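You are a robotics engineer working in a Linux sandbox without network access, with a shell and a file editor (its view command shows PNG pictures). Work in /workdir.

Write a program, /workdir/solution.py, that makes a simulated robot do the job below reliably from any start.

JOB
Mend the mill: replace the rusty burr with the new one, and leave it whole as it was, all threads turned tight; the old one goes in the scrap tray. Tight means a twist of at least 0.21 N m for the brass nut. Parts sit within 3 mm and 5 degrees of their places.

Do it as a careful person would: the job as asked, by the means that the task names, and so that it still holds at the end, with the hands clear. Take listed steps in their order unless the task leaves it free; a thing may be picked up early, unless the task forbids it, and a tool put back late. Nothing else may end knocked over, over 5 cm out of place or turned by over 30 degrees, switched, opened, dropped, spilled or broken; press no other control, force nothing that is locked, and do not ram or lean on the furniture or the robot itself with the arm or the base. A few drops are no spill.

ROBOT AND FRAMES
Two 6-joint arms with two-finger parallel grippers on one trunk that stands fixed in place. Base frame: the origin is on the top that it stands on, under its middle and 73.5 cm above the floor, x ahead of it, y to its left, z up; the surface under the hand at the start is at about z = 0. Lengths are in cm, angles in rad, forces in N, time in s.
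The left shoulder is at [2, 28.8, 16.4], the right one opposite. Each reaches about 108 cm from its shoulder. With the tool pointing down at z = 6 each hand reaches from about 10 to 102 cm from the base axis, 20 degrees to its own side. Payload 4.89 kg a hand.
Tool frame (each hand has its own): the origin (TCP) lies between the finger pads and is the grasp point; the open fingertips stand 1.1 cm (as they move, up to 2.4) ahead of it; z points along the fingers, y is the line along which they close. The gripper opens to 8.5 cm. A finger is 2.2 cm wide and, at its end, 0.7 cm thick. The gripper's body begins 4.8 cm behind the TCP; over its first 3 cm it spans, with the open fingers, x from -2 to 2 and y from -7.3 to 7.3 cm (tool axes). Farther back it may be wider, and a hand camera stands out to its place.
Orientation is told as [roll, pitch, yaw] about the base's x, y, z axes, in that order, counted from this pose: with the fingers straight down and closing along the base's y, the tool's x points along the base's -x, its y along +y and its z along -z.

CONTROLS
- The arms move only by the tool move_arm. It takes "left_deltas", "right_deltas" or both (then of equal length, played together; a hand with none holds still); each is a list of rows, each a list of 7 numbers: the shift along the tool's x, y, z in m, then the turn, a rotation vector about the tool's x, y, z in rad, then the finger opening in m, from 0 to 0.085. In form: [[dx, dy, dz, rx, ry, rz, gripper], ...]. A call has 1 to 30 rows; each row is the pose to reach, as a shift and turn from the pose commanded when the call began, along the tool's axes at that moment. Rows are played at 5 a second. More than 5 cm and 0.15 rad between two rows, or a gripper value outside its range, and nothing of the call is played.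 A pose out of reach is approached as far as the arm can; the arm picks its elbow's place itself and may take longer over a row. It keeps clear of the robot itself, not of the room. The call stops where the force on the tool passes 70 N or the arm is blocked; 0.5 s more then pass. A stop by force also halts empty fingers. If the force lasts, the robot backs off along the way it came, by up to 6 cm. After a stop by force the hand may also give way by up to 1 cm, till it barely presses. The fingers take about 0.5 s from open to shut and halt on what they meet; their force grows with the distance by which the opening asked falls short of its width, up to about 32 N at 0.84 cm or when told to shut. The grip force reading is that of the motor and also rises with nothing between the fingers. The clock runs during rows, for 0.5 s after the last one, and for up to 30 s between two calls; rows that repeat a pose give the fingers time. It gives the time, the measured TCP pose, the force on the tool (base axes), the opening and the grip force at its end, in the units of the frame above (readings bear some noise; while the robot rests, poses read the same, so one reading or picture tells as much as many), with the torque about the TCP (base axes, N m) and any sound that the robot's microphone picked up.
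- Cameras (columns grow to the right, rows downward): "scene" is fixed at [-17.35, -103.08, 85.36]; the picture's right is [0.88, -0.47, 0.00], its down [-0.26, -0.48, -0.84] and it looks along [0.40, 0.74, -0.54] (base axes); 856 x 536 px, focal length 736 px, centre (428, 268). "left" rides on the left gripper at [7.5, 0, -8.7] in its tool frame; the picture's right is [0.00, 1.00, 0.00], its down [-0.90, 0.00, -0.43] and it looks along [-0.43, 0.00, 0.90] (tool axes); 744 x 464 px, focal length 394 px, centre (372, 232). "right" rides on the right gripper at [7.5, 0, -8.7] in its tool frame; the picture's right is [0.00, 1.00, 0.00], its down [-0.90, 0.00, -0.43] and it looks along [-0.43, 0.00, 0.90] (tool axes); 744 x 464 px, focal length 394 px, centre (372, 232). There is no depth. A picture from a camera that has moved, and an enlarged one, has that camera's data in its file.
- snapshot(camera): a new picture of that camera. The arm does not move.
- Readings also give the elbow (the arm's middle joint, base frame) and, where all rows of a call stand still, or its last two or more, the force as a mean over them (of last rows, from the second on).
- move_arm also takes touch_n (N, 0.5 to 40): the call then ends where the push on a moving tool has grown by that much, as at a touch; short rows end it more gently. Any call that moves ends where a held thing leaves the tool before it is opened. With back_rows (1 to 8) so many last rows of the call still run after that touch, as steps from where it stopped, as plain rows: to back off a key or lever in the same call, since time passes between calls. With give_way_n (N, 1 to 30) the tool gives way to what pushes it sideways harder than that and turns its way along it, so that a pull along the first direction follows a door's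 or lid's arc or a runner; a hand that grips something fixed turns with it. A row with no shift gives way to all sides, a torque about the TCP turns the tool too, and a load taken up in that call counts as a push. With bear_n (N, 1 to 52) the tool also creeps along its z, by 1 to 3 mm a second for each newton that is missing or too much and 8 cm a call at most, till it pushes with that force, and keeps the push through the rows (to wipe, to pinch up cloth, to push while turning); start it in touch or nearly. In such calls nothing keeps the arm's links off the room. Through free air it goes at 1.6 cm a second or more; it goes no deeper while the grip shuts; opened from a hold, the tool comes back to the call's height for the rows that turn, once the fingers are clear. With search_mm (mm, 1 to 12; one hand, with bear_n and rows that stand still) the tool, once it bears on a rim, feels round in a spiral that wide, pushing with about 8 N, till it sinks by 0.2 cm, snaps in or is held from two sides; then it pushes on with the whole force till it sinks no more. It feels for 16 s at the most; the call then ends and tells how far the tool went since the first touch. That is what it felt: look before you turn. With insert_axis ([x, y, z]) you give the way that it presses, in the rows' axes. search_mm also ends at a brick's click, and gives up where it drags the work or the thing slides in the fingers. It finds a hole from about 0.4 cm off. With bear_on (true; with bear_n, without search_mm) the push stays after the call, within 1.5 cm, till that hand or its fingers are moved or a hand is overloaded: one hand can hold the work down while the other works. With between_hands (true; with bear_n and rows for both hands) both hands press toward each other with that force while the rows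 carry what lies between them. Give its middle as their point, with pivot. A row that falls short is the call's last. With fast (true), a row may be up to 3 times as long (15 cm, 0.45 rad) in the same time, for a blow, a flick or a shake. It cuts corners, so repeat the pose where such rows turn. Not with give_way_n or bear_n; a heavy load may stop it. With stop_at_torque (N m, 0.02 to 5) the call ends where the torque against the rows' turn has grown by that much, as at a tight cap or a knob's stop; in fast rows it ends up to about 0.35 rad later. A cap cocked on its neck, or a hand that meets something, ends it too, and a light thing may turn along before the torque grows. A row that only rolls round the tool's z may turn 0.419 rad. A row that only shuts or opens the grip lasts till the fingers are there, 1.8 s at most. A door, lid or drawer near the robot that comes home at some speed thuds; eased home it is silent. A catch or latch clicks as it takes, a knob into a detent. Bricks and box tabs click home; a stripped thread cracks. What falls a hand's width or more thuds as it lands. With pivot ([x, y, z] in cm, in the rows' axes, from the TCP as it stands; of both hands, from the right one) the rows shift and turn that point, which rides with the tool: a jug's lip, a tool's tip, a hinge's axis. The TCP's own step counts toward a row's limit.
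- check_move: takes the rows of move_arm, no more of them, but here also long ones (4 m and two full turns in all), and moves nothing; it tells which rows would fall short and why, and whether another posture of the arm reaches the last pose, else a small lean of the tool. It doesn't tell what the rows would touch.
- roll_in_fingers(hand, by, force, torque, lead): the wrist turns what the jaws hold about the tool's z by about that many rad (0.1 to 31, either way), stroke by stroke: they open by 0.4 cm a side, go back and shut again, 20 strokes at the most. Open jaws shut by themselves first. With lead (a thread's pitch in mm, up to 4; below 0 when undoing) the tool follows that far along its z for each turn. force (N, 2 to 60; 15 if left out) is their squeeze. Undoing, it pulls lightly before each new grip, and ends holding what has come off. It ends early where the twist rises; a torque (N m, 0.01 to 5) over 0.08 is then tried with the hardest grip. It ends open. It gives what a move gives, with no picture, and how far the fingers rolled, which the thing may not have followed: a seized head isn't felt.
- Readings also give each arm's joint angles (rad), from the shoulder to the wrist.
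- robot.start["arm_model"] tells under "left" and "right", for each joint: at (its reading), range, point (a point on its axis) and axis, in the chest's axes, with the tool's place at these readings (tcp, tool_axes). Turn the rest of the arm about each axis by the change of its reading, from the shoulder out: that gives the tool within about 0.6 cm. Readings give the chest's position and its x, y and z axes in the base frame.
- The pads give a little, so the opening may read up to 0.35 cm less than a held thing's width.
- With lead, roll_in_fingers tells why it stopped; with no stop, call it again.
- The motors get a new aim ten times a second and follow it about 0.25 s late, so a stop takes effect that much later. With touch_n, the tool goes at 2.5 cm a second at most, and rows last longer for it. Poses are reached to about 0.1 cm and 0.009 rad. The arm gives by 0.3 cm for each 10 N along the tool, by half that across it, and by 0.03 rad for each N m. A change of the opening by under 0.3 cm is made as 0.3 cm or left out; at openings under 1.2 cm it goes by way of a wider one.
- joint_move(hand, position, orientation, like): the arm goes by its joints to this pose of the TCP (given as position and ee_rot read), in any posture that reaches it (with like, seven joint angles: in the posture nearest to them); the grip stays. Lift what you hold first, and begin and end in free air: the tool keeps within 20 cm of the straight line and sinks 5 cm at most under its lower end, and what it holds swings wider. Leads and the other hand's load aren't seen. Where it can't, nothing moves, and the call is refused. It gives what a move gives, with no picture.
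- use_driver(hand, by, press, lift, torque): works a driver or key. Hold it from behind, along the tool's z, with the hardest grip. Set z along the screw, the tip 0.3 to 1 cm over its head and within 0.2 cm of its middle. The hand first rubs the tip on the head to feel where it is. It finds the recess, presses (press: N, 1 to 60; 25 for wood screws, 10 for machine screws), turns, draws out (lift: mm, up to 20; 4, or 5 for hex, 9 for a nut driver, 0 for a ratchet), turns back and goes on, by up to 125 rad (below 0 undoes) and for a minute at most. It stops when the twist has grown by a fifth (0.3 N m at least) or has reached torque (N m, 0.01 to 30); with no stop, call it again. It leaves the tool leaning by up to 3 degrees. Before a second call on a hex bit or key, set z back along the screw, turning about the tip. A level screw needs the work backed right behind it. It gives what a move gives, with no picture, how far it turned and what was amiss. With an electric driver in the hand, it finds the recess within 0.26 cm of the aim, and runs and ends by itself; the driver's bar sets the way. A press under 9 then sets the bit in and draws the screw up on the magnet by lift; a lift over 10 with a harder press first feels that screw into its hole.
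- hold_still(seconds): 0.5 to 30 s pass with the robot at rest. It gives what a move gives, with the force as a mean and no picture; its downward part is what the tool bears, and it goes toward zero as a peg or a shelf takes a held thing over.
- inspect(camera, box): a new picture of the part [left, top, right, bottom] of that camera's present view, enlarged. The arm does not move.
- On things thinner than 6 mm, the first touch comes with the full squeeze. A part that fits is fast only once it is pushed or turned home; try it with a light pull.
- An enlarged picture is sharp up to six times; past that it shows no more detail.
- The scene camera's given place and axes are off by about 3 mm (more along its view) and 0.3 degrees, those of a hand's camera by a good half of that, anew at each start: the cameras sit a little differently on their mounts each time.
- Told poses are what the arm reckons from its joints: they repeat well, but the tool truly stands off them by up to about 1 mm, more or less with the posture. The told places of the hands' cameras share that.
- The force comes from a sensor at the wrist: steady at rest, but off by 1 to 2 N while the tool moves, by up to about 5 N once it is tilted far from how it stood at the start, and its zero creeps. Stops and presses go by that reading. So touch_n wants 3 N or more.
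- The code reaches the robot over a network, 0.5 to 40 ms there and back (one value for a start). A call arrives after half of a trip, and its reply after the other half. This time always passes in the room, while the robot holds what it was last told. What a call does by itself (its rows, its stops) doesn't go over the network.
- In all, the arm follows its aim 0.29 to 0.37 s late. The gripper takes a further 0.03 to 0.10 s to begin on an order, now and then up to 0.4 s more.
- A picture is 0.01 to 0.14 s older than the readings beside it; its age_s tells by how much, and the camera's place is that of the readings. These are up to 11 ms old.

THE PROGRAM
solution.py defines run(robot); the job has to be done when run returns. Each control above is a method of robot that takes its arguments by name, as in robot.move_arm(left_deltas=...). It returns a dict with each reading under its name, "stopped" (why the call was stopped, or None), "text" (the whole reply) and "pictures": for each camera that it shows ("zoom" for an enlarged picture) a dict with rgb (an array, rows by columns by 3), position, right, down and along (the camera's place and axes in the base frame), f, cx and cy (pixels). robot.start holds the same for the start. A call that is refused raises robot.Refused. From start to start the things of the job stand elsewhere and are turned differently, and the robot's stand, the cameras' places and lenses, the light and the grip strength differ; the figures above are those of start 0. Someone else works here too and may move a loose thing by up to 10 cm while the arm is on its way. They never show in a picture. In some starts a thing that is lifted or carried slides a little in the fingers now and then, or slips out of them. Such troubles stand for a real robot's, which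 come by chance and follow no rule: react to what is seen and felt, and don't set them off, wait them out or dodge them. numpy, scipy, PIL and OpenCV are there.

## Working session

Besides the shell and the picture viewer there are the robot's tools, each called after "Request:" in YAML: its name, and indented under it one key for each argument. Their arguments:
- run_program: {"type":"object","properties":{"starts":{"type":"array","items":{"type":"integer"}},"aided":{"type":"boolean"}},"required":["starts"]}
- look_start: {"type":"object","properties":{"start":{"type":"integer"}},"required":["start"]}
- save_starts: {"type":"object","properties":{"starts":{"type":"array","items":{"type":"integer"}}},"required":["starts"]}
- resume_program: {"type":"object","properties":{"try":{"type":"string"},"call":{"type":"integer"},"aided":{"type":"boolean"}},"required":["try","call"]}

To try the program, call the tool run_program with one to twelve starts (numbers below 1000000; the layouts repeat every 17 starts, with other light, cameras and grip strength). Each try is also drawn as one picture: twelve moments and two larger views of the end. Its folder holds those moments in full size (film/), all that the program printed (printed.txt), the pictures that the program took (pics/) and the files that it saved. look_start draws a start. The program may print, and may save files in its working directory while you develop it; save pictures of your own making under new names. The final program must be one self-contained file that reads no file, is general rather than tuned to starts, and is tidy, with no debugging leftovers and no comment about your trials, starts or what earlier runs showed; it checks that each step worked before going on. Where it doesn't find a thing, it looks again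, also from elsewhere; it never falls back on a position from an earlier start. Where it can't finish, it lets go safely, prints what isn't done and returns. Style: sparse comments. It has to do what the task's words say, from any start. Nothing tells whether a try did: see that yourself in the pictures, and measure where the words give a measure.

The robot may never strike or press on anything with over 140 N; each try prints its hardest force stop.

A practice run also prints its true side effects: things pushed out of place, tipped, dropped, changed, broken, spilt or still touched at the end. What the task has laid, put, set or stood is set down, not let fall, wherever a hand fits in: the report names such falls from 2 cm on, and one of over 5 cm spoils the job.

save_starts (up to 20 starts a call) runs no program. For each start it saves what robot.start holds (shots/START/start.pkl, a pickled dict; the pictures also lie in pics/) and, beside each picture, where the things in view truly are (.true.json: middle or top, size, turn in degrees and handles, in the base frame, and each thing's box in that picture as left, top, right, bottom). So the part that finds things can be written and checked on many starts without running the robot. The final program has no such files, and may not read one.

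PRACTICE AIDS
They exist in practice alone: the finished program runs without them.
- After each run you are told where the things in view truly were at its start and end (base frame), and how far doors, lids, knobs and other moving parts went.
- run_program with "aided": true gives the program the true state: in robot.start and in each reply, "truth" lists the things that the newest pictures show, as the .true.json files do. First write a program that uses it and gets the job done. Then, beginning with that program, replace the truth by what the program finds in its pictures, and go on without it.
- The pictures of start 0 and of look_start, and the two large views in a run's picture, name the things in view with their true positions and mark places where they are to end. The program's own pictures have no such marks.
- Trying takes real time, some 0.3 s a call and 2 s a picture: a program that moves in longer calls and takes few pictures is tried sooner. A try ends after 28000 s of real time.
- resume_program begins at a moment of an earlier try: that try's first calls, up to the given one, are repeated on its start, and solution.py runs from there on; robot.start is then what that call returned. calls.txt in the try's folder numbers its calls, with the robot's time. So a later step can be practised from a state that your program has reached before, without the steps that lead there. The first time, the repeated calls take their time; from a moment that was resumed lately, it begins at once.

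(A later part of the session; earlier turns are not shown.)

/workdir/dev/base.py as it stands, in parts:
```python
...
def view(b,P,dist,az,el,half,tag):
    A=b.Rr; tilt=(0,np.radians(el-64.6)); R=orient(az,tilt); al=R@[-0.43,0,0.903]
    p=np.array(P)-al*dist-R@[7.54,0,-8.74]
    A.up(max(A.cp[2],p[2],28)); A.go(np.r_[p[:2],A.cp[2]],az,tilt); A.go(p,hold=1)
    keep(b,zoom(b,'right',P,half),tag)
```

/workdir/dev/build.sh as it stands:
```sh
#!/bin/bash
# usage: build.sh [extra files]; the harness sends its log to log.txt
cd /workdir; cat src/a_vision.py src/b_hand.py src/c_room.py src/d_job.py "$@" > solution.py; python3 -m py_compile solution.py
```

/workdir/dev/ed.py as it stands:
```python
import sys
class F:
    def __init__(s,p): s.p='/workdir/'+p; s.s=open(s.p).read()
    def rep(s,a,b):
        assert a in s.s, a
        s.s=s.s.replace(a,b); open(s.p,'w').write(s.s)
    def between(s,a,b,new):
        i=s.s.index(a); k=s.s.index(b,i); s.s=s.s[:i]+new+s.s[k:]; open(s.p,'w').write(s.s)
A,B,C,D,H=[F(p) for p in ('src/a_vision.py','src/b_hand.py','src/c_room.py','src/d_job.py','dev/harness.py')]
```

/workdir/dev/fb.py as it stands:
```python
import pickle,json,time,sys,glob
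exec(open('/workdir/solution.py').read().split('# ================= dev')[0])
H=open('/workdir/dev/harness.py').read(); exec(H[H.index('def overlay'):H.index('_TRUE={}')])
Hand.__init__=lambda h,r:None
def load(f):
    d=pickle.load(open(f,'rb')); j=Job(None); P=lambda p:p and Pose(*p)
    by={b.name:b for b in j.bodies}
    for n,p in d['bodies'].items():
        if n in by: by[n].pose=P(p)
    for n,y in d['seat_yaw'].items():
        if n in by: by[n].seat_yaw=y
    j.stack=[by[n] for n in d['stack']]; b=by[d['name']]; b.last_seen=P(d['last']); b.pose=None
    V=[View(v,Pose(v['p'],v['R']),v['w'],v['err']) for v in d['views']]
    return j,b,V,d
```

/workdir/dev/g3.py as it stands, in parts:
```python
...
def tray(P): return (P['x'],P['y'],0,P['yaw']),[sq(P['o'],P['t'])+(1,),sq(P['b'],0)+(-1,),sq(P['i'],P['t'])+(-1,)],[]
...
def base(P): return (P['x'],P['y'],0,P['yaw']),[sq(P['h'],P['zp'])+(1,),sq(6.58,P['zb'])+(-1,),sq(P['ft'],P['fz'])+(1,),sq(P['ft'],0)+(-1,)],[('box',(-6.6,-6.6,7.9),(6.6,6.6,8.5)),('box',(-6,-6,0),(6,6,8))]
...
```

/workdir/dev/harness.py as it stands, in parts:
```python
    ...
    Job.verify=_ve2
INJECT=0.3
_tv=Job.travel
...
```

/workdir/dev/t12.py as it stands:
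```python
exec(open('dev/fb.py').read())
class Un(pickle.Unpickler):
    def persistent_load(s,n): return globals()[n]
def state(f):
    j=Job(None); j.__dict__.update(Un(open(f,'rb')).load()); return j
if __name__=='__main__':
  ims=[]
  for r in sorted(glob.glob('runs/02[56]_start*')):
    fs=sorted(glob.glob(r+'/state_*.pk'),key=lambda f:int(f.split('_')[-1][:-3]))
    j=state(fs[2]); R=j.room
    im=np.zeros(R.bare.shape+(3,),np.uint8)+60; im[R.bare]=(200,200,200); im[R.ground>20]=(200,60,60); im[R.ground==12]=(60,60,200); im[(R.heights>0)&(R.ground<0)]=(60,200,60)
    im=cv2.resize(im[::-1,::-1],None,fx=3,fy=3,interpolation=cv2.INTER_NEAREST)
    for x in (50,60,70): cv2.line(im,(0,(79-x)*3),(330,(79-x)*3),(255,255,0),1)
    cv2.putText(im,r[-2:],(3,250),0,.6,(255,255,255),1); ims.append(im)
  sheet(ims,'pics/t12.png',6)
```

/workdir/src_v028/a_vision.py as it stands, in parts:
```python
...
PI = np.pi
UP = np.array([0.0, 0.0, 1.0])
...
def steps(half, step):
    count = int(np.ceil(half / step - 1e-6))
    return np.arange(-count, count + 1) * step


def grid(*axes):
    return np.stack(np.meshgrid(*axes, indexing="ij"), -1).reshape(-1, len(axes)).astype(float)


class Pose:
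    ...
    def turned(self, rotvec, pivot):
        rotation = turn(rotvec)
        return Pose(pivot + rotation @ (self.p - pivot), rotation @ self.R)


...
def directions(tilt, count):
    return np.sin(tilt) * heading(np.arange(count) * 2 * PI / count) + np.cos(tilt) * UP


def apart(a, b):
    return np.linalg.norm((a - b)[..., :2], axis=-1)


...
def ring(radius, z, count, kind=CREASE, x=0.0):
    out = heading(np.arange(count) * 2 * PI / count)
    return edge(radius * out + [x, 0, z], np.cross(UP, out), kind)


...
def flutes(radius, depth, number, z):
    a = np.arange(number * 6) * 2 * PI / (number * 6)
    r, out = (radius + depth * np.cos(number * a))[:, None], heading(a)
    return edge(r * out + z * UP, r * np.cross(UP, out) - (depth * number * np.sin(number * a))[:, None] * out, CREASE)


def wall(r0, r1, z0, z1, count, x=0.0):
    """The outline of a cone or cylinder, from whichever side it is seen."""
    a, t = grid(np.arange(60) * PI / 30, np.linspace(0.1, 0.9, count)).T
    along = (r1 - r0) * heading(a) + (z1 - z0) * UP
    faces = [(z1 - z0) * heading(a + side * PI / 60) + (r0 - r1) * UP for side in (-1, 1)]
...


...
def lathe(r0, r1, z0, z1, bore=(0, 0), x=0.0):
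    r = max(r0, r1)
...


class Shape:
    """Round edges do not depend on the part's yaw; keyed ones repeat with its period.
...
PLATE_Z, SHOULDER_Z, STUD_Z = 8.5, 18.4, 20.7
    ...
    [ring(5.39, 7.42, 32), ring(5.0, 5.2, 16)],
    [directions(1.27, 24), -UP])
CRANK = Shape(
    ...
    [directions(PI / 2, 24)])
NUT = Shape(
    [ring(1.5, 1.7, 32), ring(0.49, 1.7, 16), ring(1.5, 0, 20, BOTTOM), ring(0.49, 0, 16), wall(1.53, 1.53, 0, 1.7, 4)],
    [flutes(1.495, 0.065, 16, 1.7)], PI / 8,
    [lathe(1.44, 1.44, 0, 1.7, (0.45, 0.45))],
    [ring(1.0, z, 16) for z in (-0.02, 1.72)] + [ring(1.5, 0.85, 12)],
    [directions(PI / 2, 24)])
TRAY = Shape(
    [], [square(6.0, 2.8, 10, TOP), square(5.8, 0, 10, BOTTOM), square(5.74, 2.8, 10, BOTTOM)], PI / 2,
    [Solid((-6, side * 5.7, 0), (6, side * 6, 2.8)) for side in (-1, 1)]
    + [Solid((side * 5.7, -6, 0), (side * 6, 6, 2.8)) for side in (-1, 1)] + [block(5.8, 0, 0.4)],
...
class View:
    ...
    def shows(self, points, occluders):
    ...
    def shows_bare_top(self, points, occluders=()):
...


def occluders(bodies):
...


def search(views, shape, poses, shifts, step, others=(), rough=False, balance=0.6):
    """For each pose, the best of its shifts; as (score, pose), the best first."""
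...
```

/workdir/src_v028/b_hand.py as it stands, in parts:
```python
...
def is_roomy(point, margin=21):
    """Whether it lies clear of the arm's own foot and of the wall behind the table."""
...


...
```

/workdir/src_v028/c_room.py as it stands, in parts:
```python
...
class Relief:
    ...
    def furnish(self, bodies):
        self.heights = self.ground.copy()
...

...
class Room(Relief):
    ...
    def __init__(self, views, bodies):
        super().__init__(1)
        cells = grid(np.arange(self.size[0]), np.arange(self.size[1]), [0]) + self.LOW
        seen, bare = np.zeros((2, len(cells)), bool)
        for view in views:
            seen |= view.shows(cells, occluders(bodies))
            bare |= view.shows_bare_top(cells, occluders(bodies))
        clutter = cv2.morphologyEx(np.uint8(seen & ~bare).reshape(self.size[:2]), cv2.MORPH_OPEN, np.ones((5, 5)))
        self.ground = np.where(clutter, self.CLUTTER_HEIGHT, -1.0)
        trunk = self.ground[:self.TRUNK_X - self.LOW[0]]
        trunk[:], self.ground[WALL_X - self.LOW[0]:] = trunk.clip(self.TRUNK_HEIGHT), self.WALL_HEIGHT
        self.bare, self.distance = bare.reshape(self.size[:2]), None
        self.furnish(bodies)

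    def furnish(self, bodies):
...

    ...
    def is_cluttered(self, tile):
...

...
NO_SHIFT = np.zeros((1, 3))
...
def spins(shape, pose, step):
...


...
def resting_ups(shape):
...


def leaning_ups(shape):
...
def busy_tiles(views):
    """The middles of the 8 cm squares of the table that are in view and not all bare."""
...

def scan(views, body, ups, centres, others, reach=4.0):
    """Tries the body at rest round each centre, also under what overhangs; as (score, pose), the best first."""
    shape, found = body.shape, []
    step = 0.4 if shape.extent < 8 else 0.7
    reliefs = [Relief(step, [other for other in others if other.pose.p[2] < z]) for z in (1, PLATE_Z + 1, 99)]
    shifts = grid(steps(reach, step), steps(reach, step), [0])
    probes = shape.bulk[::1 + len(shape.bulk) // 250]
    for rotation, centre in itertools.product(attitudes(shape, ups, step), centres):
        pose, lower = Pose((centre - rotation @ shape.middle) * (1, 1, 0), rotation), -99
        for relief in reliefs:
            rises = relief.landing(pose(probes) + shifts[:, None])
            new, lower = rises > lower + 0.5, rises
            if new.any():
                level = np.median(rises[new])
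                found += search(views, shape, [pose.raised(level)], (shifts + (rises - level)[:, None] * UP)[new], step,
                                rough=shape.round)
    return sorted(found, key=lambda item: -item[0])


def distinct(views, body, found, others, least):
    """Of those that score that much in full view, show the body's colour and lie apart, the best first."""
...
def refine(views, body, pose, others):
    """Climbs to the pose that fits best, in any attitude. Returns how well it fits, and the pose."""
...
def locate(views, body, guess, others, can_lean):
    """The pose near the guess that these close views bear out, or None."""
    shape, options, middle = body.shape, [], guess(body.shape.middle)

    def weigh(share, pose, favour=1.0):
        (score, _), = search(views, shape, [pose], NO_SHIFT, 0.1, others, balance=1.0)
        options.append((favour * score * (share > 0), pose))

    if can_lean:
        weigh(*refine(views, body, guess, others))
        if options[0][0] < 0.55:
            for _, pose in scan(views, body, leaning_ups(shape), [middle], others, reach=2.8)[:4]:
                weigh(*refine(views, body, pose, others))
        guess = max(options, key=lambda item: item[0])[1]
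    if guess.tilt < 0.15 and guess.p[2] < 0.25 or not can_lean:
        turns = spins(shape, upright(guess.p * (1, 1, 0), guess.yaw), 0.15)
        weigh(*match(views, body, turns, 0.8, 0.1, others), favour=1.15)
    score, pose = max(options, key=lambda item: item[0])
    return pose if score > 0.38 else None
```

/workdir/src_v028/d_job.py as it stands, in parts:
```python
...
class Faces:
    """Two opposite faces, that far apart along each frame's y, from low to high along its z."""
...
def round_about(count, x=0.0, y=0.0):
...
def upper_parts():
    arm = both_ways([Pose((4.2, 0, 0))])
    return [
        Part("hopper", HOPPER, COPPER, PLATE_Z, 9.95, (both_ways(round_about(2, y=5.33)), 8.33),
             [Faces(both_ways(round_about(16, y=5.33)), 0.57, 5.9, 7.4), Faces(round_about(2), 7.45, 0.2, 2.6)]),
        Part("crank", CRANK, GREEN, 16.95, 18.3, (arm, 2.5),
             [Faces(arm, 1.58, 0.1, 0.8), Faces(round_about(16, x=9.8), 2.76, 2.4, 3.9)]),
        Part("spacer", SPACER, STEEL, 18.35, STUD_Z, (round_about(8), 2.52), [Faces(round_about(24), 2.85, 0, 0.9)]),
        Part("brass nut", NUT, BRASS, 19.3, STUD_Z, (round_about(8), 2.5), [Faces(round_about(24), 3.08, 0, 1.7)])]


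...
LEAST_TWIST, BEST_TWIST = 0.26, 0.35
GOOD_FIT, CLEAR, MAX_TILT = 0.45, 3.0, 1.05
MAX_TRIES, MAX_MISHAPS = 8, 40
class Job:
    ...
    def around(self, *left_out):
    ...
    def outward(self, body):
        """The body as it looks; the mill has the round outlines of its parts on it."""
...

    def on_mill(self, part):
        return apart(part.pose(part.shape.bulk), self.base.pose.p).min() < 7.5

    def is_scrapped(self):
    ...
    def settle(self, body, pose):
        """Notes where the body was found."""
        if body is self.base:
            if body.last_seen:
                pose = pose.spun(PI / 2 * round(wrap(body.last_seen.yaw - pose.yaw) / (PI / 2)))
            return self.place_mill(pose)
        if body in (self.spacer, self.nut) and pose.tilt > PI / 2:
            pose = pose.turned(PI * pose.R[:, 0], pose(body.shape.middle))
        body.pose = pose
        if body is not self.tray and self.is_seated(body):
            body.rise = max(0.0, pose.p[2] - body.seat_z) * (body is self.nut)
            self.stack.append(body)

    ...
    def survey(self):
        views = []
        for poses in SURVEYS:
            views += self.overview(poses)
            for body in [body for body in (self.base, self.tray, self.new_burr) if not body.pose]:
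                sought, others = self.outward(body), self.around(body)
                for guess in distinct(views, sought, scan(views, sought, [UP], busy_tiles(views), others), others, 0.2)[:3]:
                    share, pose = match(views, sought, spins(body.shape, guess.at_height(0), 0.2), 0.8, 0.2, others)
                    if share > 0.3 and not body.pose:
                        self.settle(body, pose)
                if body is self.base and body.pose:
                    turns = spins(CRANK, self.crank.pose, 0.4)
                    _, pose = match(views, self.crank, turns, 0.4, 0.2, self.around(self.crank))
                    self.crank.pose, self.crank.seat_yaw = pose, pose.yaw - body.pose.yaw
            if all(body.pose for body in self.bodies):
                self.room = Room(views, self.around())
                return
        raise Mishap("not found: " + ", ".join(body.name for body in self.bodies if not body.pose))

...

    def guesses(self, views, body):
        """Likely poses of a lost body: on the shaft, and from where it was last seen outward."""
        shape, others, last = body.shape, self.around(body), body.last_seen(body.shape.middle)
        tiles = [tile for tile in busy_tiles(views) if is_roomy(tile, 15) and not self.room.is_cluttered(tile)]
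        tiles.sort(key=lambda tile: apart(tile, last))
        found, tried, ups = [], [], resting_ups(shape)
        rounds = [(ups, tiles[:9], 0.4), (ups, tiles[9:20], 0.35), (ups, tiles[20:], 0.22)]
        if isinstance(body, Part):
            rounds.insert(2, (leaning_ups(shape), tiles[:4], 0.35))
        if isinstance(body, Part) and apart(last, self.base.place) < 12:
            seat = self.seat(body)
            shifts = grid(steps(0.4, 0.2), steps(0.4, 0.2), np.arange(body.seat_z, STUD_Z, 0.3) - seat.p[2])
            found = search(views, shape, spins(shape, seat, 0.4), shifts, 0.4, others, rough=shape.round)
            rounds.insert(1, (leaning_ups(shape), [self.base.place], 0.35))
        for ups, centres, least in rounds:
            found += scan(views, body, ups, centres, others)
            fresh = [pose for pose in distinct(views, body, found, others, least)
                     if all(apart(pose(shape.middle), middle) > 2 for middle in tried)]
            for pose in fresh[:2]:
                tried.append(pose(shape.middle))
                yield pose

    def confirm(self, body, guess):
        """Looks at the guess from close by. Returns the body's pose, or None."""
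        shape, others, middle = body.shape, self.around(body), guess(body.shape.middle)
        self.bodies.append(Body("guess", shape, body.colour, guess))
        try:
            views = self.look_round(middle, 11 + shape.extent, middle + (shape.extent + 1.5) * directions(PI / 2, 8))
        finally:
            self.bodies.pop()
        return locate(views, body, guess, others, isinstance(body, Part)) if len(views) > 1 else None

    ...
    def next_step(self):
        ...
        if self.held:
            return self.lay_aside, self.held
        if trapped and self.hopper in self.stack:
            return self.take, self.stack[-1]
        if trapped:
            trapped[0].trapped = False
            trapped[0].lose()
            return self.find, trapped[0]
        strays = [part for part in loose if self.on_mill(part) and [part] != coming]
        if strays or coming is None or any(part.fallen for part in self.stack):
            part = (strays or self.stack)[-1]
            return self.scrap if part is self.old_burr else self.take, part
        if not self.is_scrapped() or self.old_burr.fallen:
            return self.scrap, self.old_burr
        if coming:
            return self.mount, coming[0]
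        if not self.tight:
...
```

View /tmp/a.jpg

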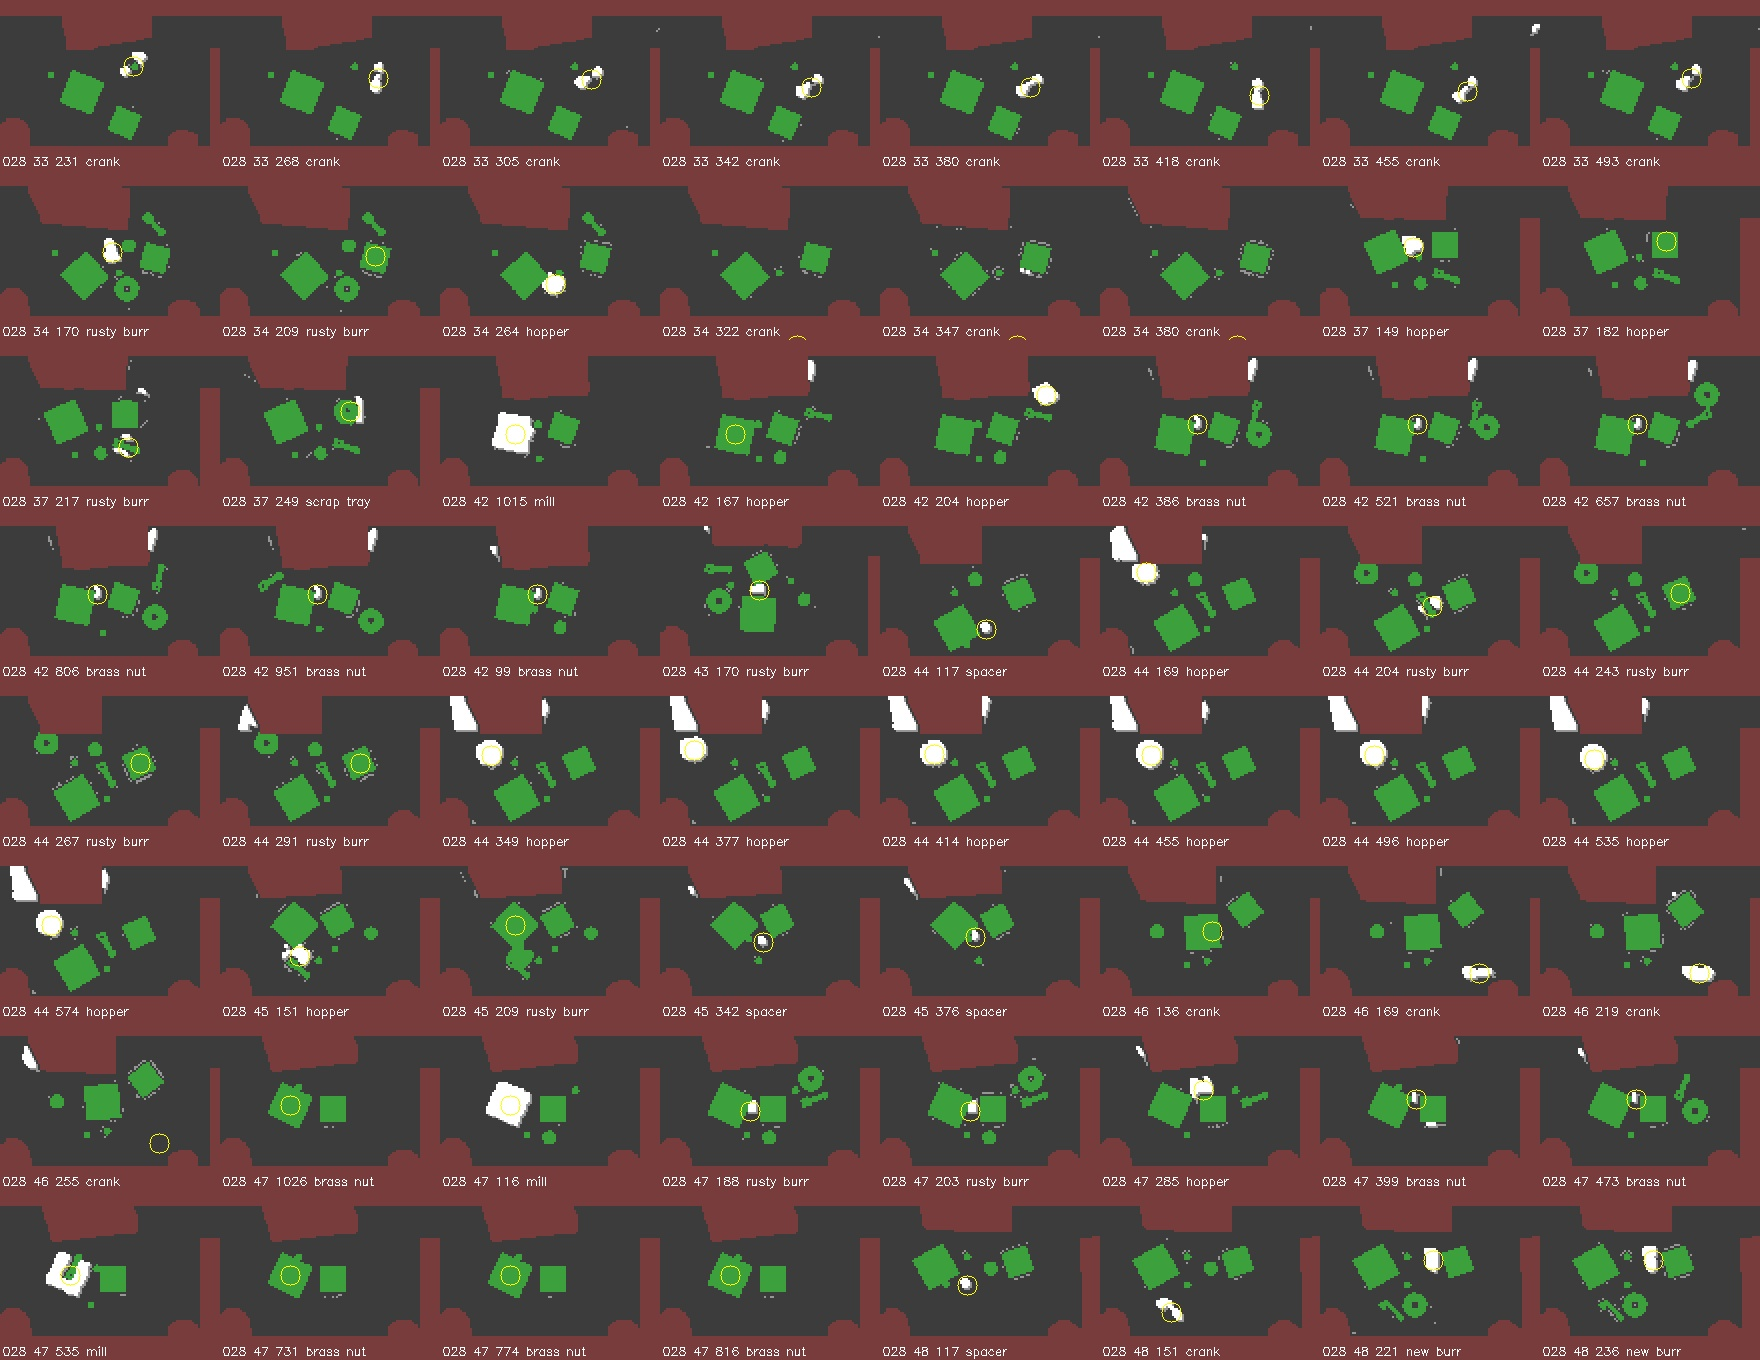

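```bash
cd /workdir; cat > dev/t15.py <<'E'
exec(open('dev/fb.py').read())
for f in ('028_start47/close_408','028_start42/close_108'):
  try: j,b,V,d=load('runs/%s.pkl'%f)
  except Exception as e: print(e); continue
  c=np.array(d['truth']['centre'])
  def sc(e,p): return search(V,Shape([e],[],0,[lathe(.1,.1,0,.1)],[e]),[Pose(p)],grid(steps(.2,.02),steps(.2,.02),[0]),.03,balance=0)[0]
  for name,R,Z in (('collar',np.arange(.6,1.0,.02),np.arange(1.5,1.9,.05)),('hole',np.arange(.36,.6,.02),np.arange(1.5,1.9,.05)),('root',np.arange(.6,1.0,.02),np.arange(1.05,1.35,.05))):
    r=sorted([(round(sc(ring(r,z,40),c*(1,1,0))[0],2),round(r,2),round(z,2)) for r in R for z in Z])[::-1][:4]; print(name,np.array(r).tolist())
E
ls runs/028_start42/close_*; python3 dev/t15.py
```

```text
runs/028_start42/close_1024.pkl
runs/028_start42/close_108.pkl
runs/028_start42/close_176.pkl
runs/028_start42/close_213.pkl
runs/028_start42/close_395.pkl
runs/028_start42/close_530.pkl
runs/028_start42/close_666.pkl
runs/028_start42/close_815.pkl
runs/028_start42/close_960.pkl
collar [[0.33, 0.9, 1.7], [0.33, 0.88, 1.65], [0.32, 0.9, 1.65], [0.31, 0.88, 1.6]]
hole [[0.75, 0.5, 1.7], [0.73, 0.5, 1.75], [0.72, 0.52, 1.7], [0.7, 0.46, 1.55]]
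root [[0.38, 0.68, 1.1], [0.37, 0.66, 1.1], [0.36, 0.72, 1.2], [0.36, 0.68, 1.15]]
collar [[0.32, 0.9, 1.65], [0.32, 0.88, 1.6], [0.31, 0.9, 1.7], [0.31, 0.88, 1.65]]
hole [[0.75, 0.5, 1.7], [0.74, 0.5, 1.65], [0.72, 0.5, 1.75], [0.71, 0.48, 1.7]]
root [[0.36, 0.72, 1.1], [0.36, 0.72, 1.05], [0.36, 0.7, 1.05], [0.35, 0.74, 1.05]]
```

```bash
cd /workdir; cat > /tmp/e.py <<'E'
exec(open('dev/ed.py').read())
A.between('NUT = Shape(','TRAY = Shape(','''NUT = Shape(
    [ring(1.5, 1.7, 32), ring(0.49, 1.7, 20), ring(1.5, 0.5, 32), ring(0.49, 0, 20), ring(0.79, 0, 12), ring(0.79, 0.5, 12),
     wall(1.53, 1.53, 0.5, 1.7, 4)],
    [flutes(1.495, 0.065, 16, z) for z in (0.5, 1.7)],
    PI / 8,
    [lathe(1.47, 1.47, 0.5, 1.7, (0.45, 0.45)), lathe(0.79, 0.79, 0, 0.5, (0.45, 0.45))],
    [ring(1.1, z, 16) for z in (0.48, 1.72)] + [ring(1.5, 1.1, 12)],
    [directions(PI / 2, 24), -UP])
''')
A.rep("[directions(1.27, 24), -UP])","[np.vstack([directions(1.27, 24), directions(PI / 2, 2)]), -UP])")
C.between('''        cells = grid(np.arange(self.size[0]), np.arange(self.size[1]), [0]) + self.LOW
        seen, bare = np.zeros((2''','''        self.ground = np.where(clutter''','''        seen, bare = self.sight(views, bodies)
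        clutter = cv2.morphologyEx(np.uint8((seen > 0) & ~bare), cv2.MORPH_OPEN, np.ones((5, 5)))
''')
C.rep('''        self.bare, self.distance = bare.reshape(self.size[:2]), None
        self.furnish(bodies)
''','''        self.bare, self.distance = bare, None
        self.furnish(bodies)

    def sight(self, views, bodies):
        """For each cell: how many views show it, and whether one of them shows it bare."""
        cells = grid(np.arange(self.size[0]), np.arange(self.size[1]), [0]) + self.LOW
        seen = np.sum([view.shows(cells, occluders(bodies)) for view in views], axis=0)
        bare = np.any([view.shows_bare_top(cells, occluders(bodies)) for view in views], axis=0)
        return seen.reshape(self.size[:2]), bare.reshape(self.size[:2])

    def strange_spots(self, views, bodies):
        """The middles of the patches of table that something other than the bodies has come to cover."""
        self.furnish(bodies)
        seen, bare = self.sight(views, bodies)
        covered = np.uint8((seen > 1) & ~bare & (distance_transform_edt(self.heights < 0) > 1.1))
        cores = cv2.erode(covered, np.ones((2, 2)))
        *_, stats, middles = cv2.connectedComponentsWithStats(cv2.dilate(cores, np.ones((5, 5))))
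        return [self.LOW + (x - 0.5, y - 0.5, 0) for y, x in middles[1:][stats[1:, cv2.CC_STAT_AREA] > 30]]
''')
C.rep('''        options.append((favour * score * (share > 0), pose))
''','''        options.append((favour * score * (share > 0) * (pose(shape.bulk)[:, 2].min() > -0.4), pose))
''')
C.rep('''        weigh(*refine(views, body, guess, others))
        if options[0][0] < 0.55:
''','''        for angle in (0, PI) if shape is NUT else (0,):
            weigh(*refine(views, body, guess.turned(angle * guess.R[:, 0], middle), others))
        if max(score for score, _ in options) < 0.55:
''')
D.rep("Faces(round_about(24), 3.08, 0, 1.7)","Faces(round_about(24), 3.08, 0.5, 1.7)")
D.rep("GOOD_FIT, CLEAR, MAX_TILT = 0.45, 3.0, 1.05","GOOD_FIT, CLEAR, MAX_TILT = 0.45, 3.0, 1.08")
D.rep("if body in (self.spacer, self.nut) and pose.tilt > PI / 2:","if body is self.spacer and pose.tilt > PI / 2:")
D.rep("scan(views, sought, [UP], busy_tiles(views), others)","scan(views, sought, [UP], busy_tiles(views))")
C.rep("def scan(views, body, ups, centres, others, reach=4.0):","def scan(views, body, ups, centres, others=(), reach=4.0):")
D.between('''    def guesses(self''','''    def confirm(''','''    def guesses(self, views, body):
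        """Likely poses of a lost body: on the shaft, on table that was bare, then on or among other things."""
        shape, others, last = body.shape, self.around(body), body.last_seen(body.shape.middle)
        spots, tiles = (sorted((p for p in places if is_roomy(p, 15) and not self.room.is_cluttered(p)), key=lambda p: apart(p, last))
                        for places in (self.room.strange_spots(views, others), busy_tiles(views)))
        under, resting = others * isinstance(body, Part), resting_ups(shape)
        near_mill = isinstance(body, Part) and apart(last, self.base.place) < 12

        def rounds():
            if near_mill:
                seat = self.seat(body)
                shifts = grid(steps(0.4, 0.2), steps(0.4, 0.2), np.arange(body.seat_z, STUD_Z, 0.3) - seat.p[2])
                yield search(views, shape, spins(shape, seat, 0.4), shifts, 0.4, others, rough=shape.round), 0.4, 1
            for spot in spots[:3]:
                yield scan(views, body, resting, [spot], under), 0.1, 1
            found = scan(views, body, resting, tiles[:9], under)
            yield found, 0.4, 2
            if isinstance(body, Part):
                found += scan(views, body, leaning_ups(shape), [self.base.place] if near_mill else tiles[:2], under)
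                yield found, 0.35, 2
            yield found + scan(views, body, resting, tiles[9:24], under), 0.2, 2

        tried = []
        for found, least, count in rounds():
            fresh = [pose for pose in distinct(views, body, found, others, least)
                     if all(np.linalg.norm(pose(shape.middle) - middle) > 2 for middle in tried)]
            for pose in fresh[:count]:
                tried.append(pose(shape.middle))
                yield pose

''')
D.rep('''    def on_mill(self, part):
        return apart(part.pose(part.shape.bulk), self.base.pose.p).min() < 7.5
''','''    def is_astray(self, part):
        """Whether the loose part lies on the mill or in the tray, where it does not belong."""
        points = part.pose(part.shape.bulk)
        return (apart(points, self.base.place).min() < 7.5
                or part is not self.old_burr and apart(points, self.tray.place).min() < 5.5)
''')
D.rep("if self.on_mill(part) and","if self.is_astray(part) and")
E
python3 /tmp/e.py; dev/build.sh dev/harness.py
cat > dev/t8.py <<'E'
exec(open('dev/fb.py').read())
from multiprocessing import Pool
NAME=sys.argv[1]
def one(f):
    j,b,V,d=load(f)
    if len(V)<2 or not d['truth'] or NAME not in b.name: return None
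    guess=Pose(*d['guess']); s=j.outward(b); c=np.array(d['truth']['centre'])
    p=locate(V,s,guess,j.around(b),isinstance(b,Part))
    near=apart(guess(b.shape.middle),c)<3
    ok=p and apart(p(b.shape.middle),c)<1.2
    sc=p and search(V,s.shape,[p],NO_SHIFT,.1,j.around(b),balance=1.)[0][0]
    return ('TP' if ok else 'FP' if p else 'FN' if near else 'TN'),f[5:-4],b.name,'true t%d z%.1f'%(d['truth']['tilt'],c[2]),p and 't%.0f z%.2f s%.2f'%(np.degrees(p.tilt),p(b.shape.middle)[2],sc)
cv2.setNumThreads(1)
R=[r for r in Pool(2).map(one,sorted(glob.glob('runs/%s_*/close_*.pkl'%(sys.argv[2] if sys.argv[2:] else '02[3-9]'))),1) if r]
import collections
print(collections.Counter(r[0] for r in R))
for r in R:
    if r[0][0]=='F' or NAME and r[0]=='TP': print(*r)
E
time python3 dev/t8.py nut
```

```text
Counter({'TP': 21, 'TN': 3})
TP 025_start26/close_110 brass nut true t0 z0.9 t0 z0.84 s0.64
TP 025_start27/close_103 brass nut true t0 z0.9 t0 z0.84 s0.67
TP 025_start28/close_104 brass nut true t0 z0.9 t0 z0.85 s0.64
TP 025_start29/close_105 brass nut true t0 z20.9 t0 z20.86 s0.64
TP 025_start30/close_102 brass nut true t0 z0.9 t0 z0.86 s0.70
TP 025_start32/close_108 brass nut true t0 z0.9 t0 z0.84 s0.69
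TP 026_start34/close_108 brass nut true t0 z0.9 t0 z0.85 s0.71
TP 026_start42/close_109 brass nut true t0 z0.9 t0 z0.84 s0.70
TP 028_start42/close_108 brass nut true t180 z0.9 t180 z0.82 s0.67
TP 028_start42/close_395 brass nut true t180 z0.9 t180 z0.82 s0.67
TP 028_start42/close_530 brass nut true t180 z0.9 t180 z0.81 s0.66
TP 028_start42/close_666 brass nut true t180 z0.9 t180 z0.83 s0.66
TP 028_start42/close_815 brass nut true t180 z0.9 t180 z0.80 s0.67
TP 028_start42/close_960 brass nut true t180 z0.9 t180 z0.80 s0.66
TP 028_start47/close_1035 brass nut true t175 z20.2 t175 z20.20 s0.63
TP 028_start47/close_408 brass nut true t180 z0.9 t180 z0.84 s0.68
TP 028_start47/close_482 brass nut true t180 z0.9 t180 z0.87 s0.69
TP 028_start47/close_740 brass nut true t175 z20.2 t175 z20.19 s0.65
TP 028_start47/close_783 brass nut true t175 z20.2 t175 z20.22 s0.64
TP 028_start47/close_825 brass nut true t175 z20.2 t175 z20.21 s0.64
TP 028_start49/close_214 brass nut true t0 z0.9 t0 z0.85 s0.69
real	0m21.984s
user	0m39.958s
sys	0m0.480s
```

```bash
cd /workdir; cat > dev/t10.py <<'E'
__name__='x'
exec(open('dev/t12.py').read())
__name__='__main__'
from multiprocessing import Pool
def one(f):
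    j,b,V,d=load(f)
    if not V or not d['truth']: return
    r=f.rsplit('/',1)[0]; n=int(f.split('_')[-1][:-4])
    fs=[x for x in sorted(glob.glob(r+'/state_*.pk'),key=lambda f:int(f.split('_')[-1][:-3])) if int(x.split('_')[-1][:-3])<n]
    j.room=state(fs[-1]).room; s=j.outward(b); out=[]
    t=time.process_time(); rank=None; n=0
    for n,g in enumerate(j.guesses(V,s),1):
        if apart(g(s.shape.middle),np.array(d['truth']['centre']))<2.5 and rank is None: rank=n;break
        if n>=3: break
    out.append('%s/%d %.0fs'%(rank,n,time.process_time()-t)+(' t%.0f z%.1f'%(np.degrees(g.tilt),g.p[2]) if rank else ''))
    return rank,'%s %s t%s z%s nv%d: '%(f[5:-4],b.name,d['truth']['tilt'],d['truth']['foot_top_z'][0],len(V))+' | '.join(out)
cv2.setNumThreads(1)
F=sum([sorted(glob.glob('runs/%s.pkl'%a)) for a in sys.argv[1:]],[]); ok=0
for r in Pool(2).imap(one,F,1):
    if r and (r[0]!=1 or len(F)<12): print(r[1],flush=True)
    elif r: ok+=1
print('rank 1:',ok)
E
time timeout 570 python3 dev/t10.py '028_start4[2-9]/wide_*' '028_start50/wide_*' '028_start37/wide_*'
```

```text
028_start46/wide_255 crank t165 z-2.7 nv3: None/3 135s
028_start48/wide_268 new burr t99 z-2.9 nv3: None/3 16s
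028_start49/wide_105 brass nut t139 z12.0 nv3: None/1 7s
028_start49/wide_93 brass nut t139 z12.0 nv3: None/0 8s
028_start49/wide_99 brass nut t139 z12.0 nv3: None/0 8s
rank 1: 57
real	3m28.014s
user	6m47.262s
sys	0m0.460s
```

```bash
cd /workdir; sed -i 's/^INJECT=0.3/INJECT=0/' dev/harness.py; dev/build.sh dev/harness.py
```

```text
(no output)
```

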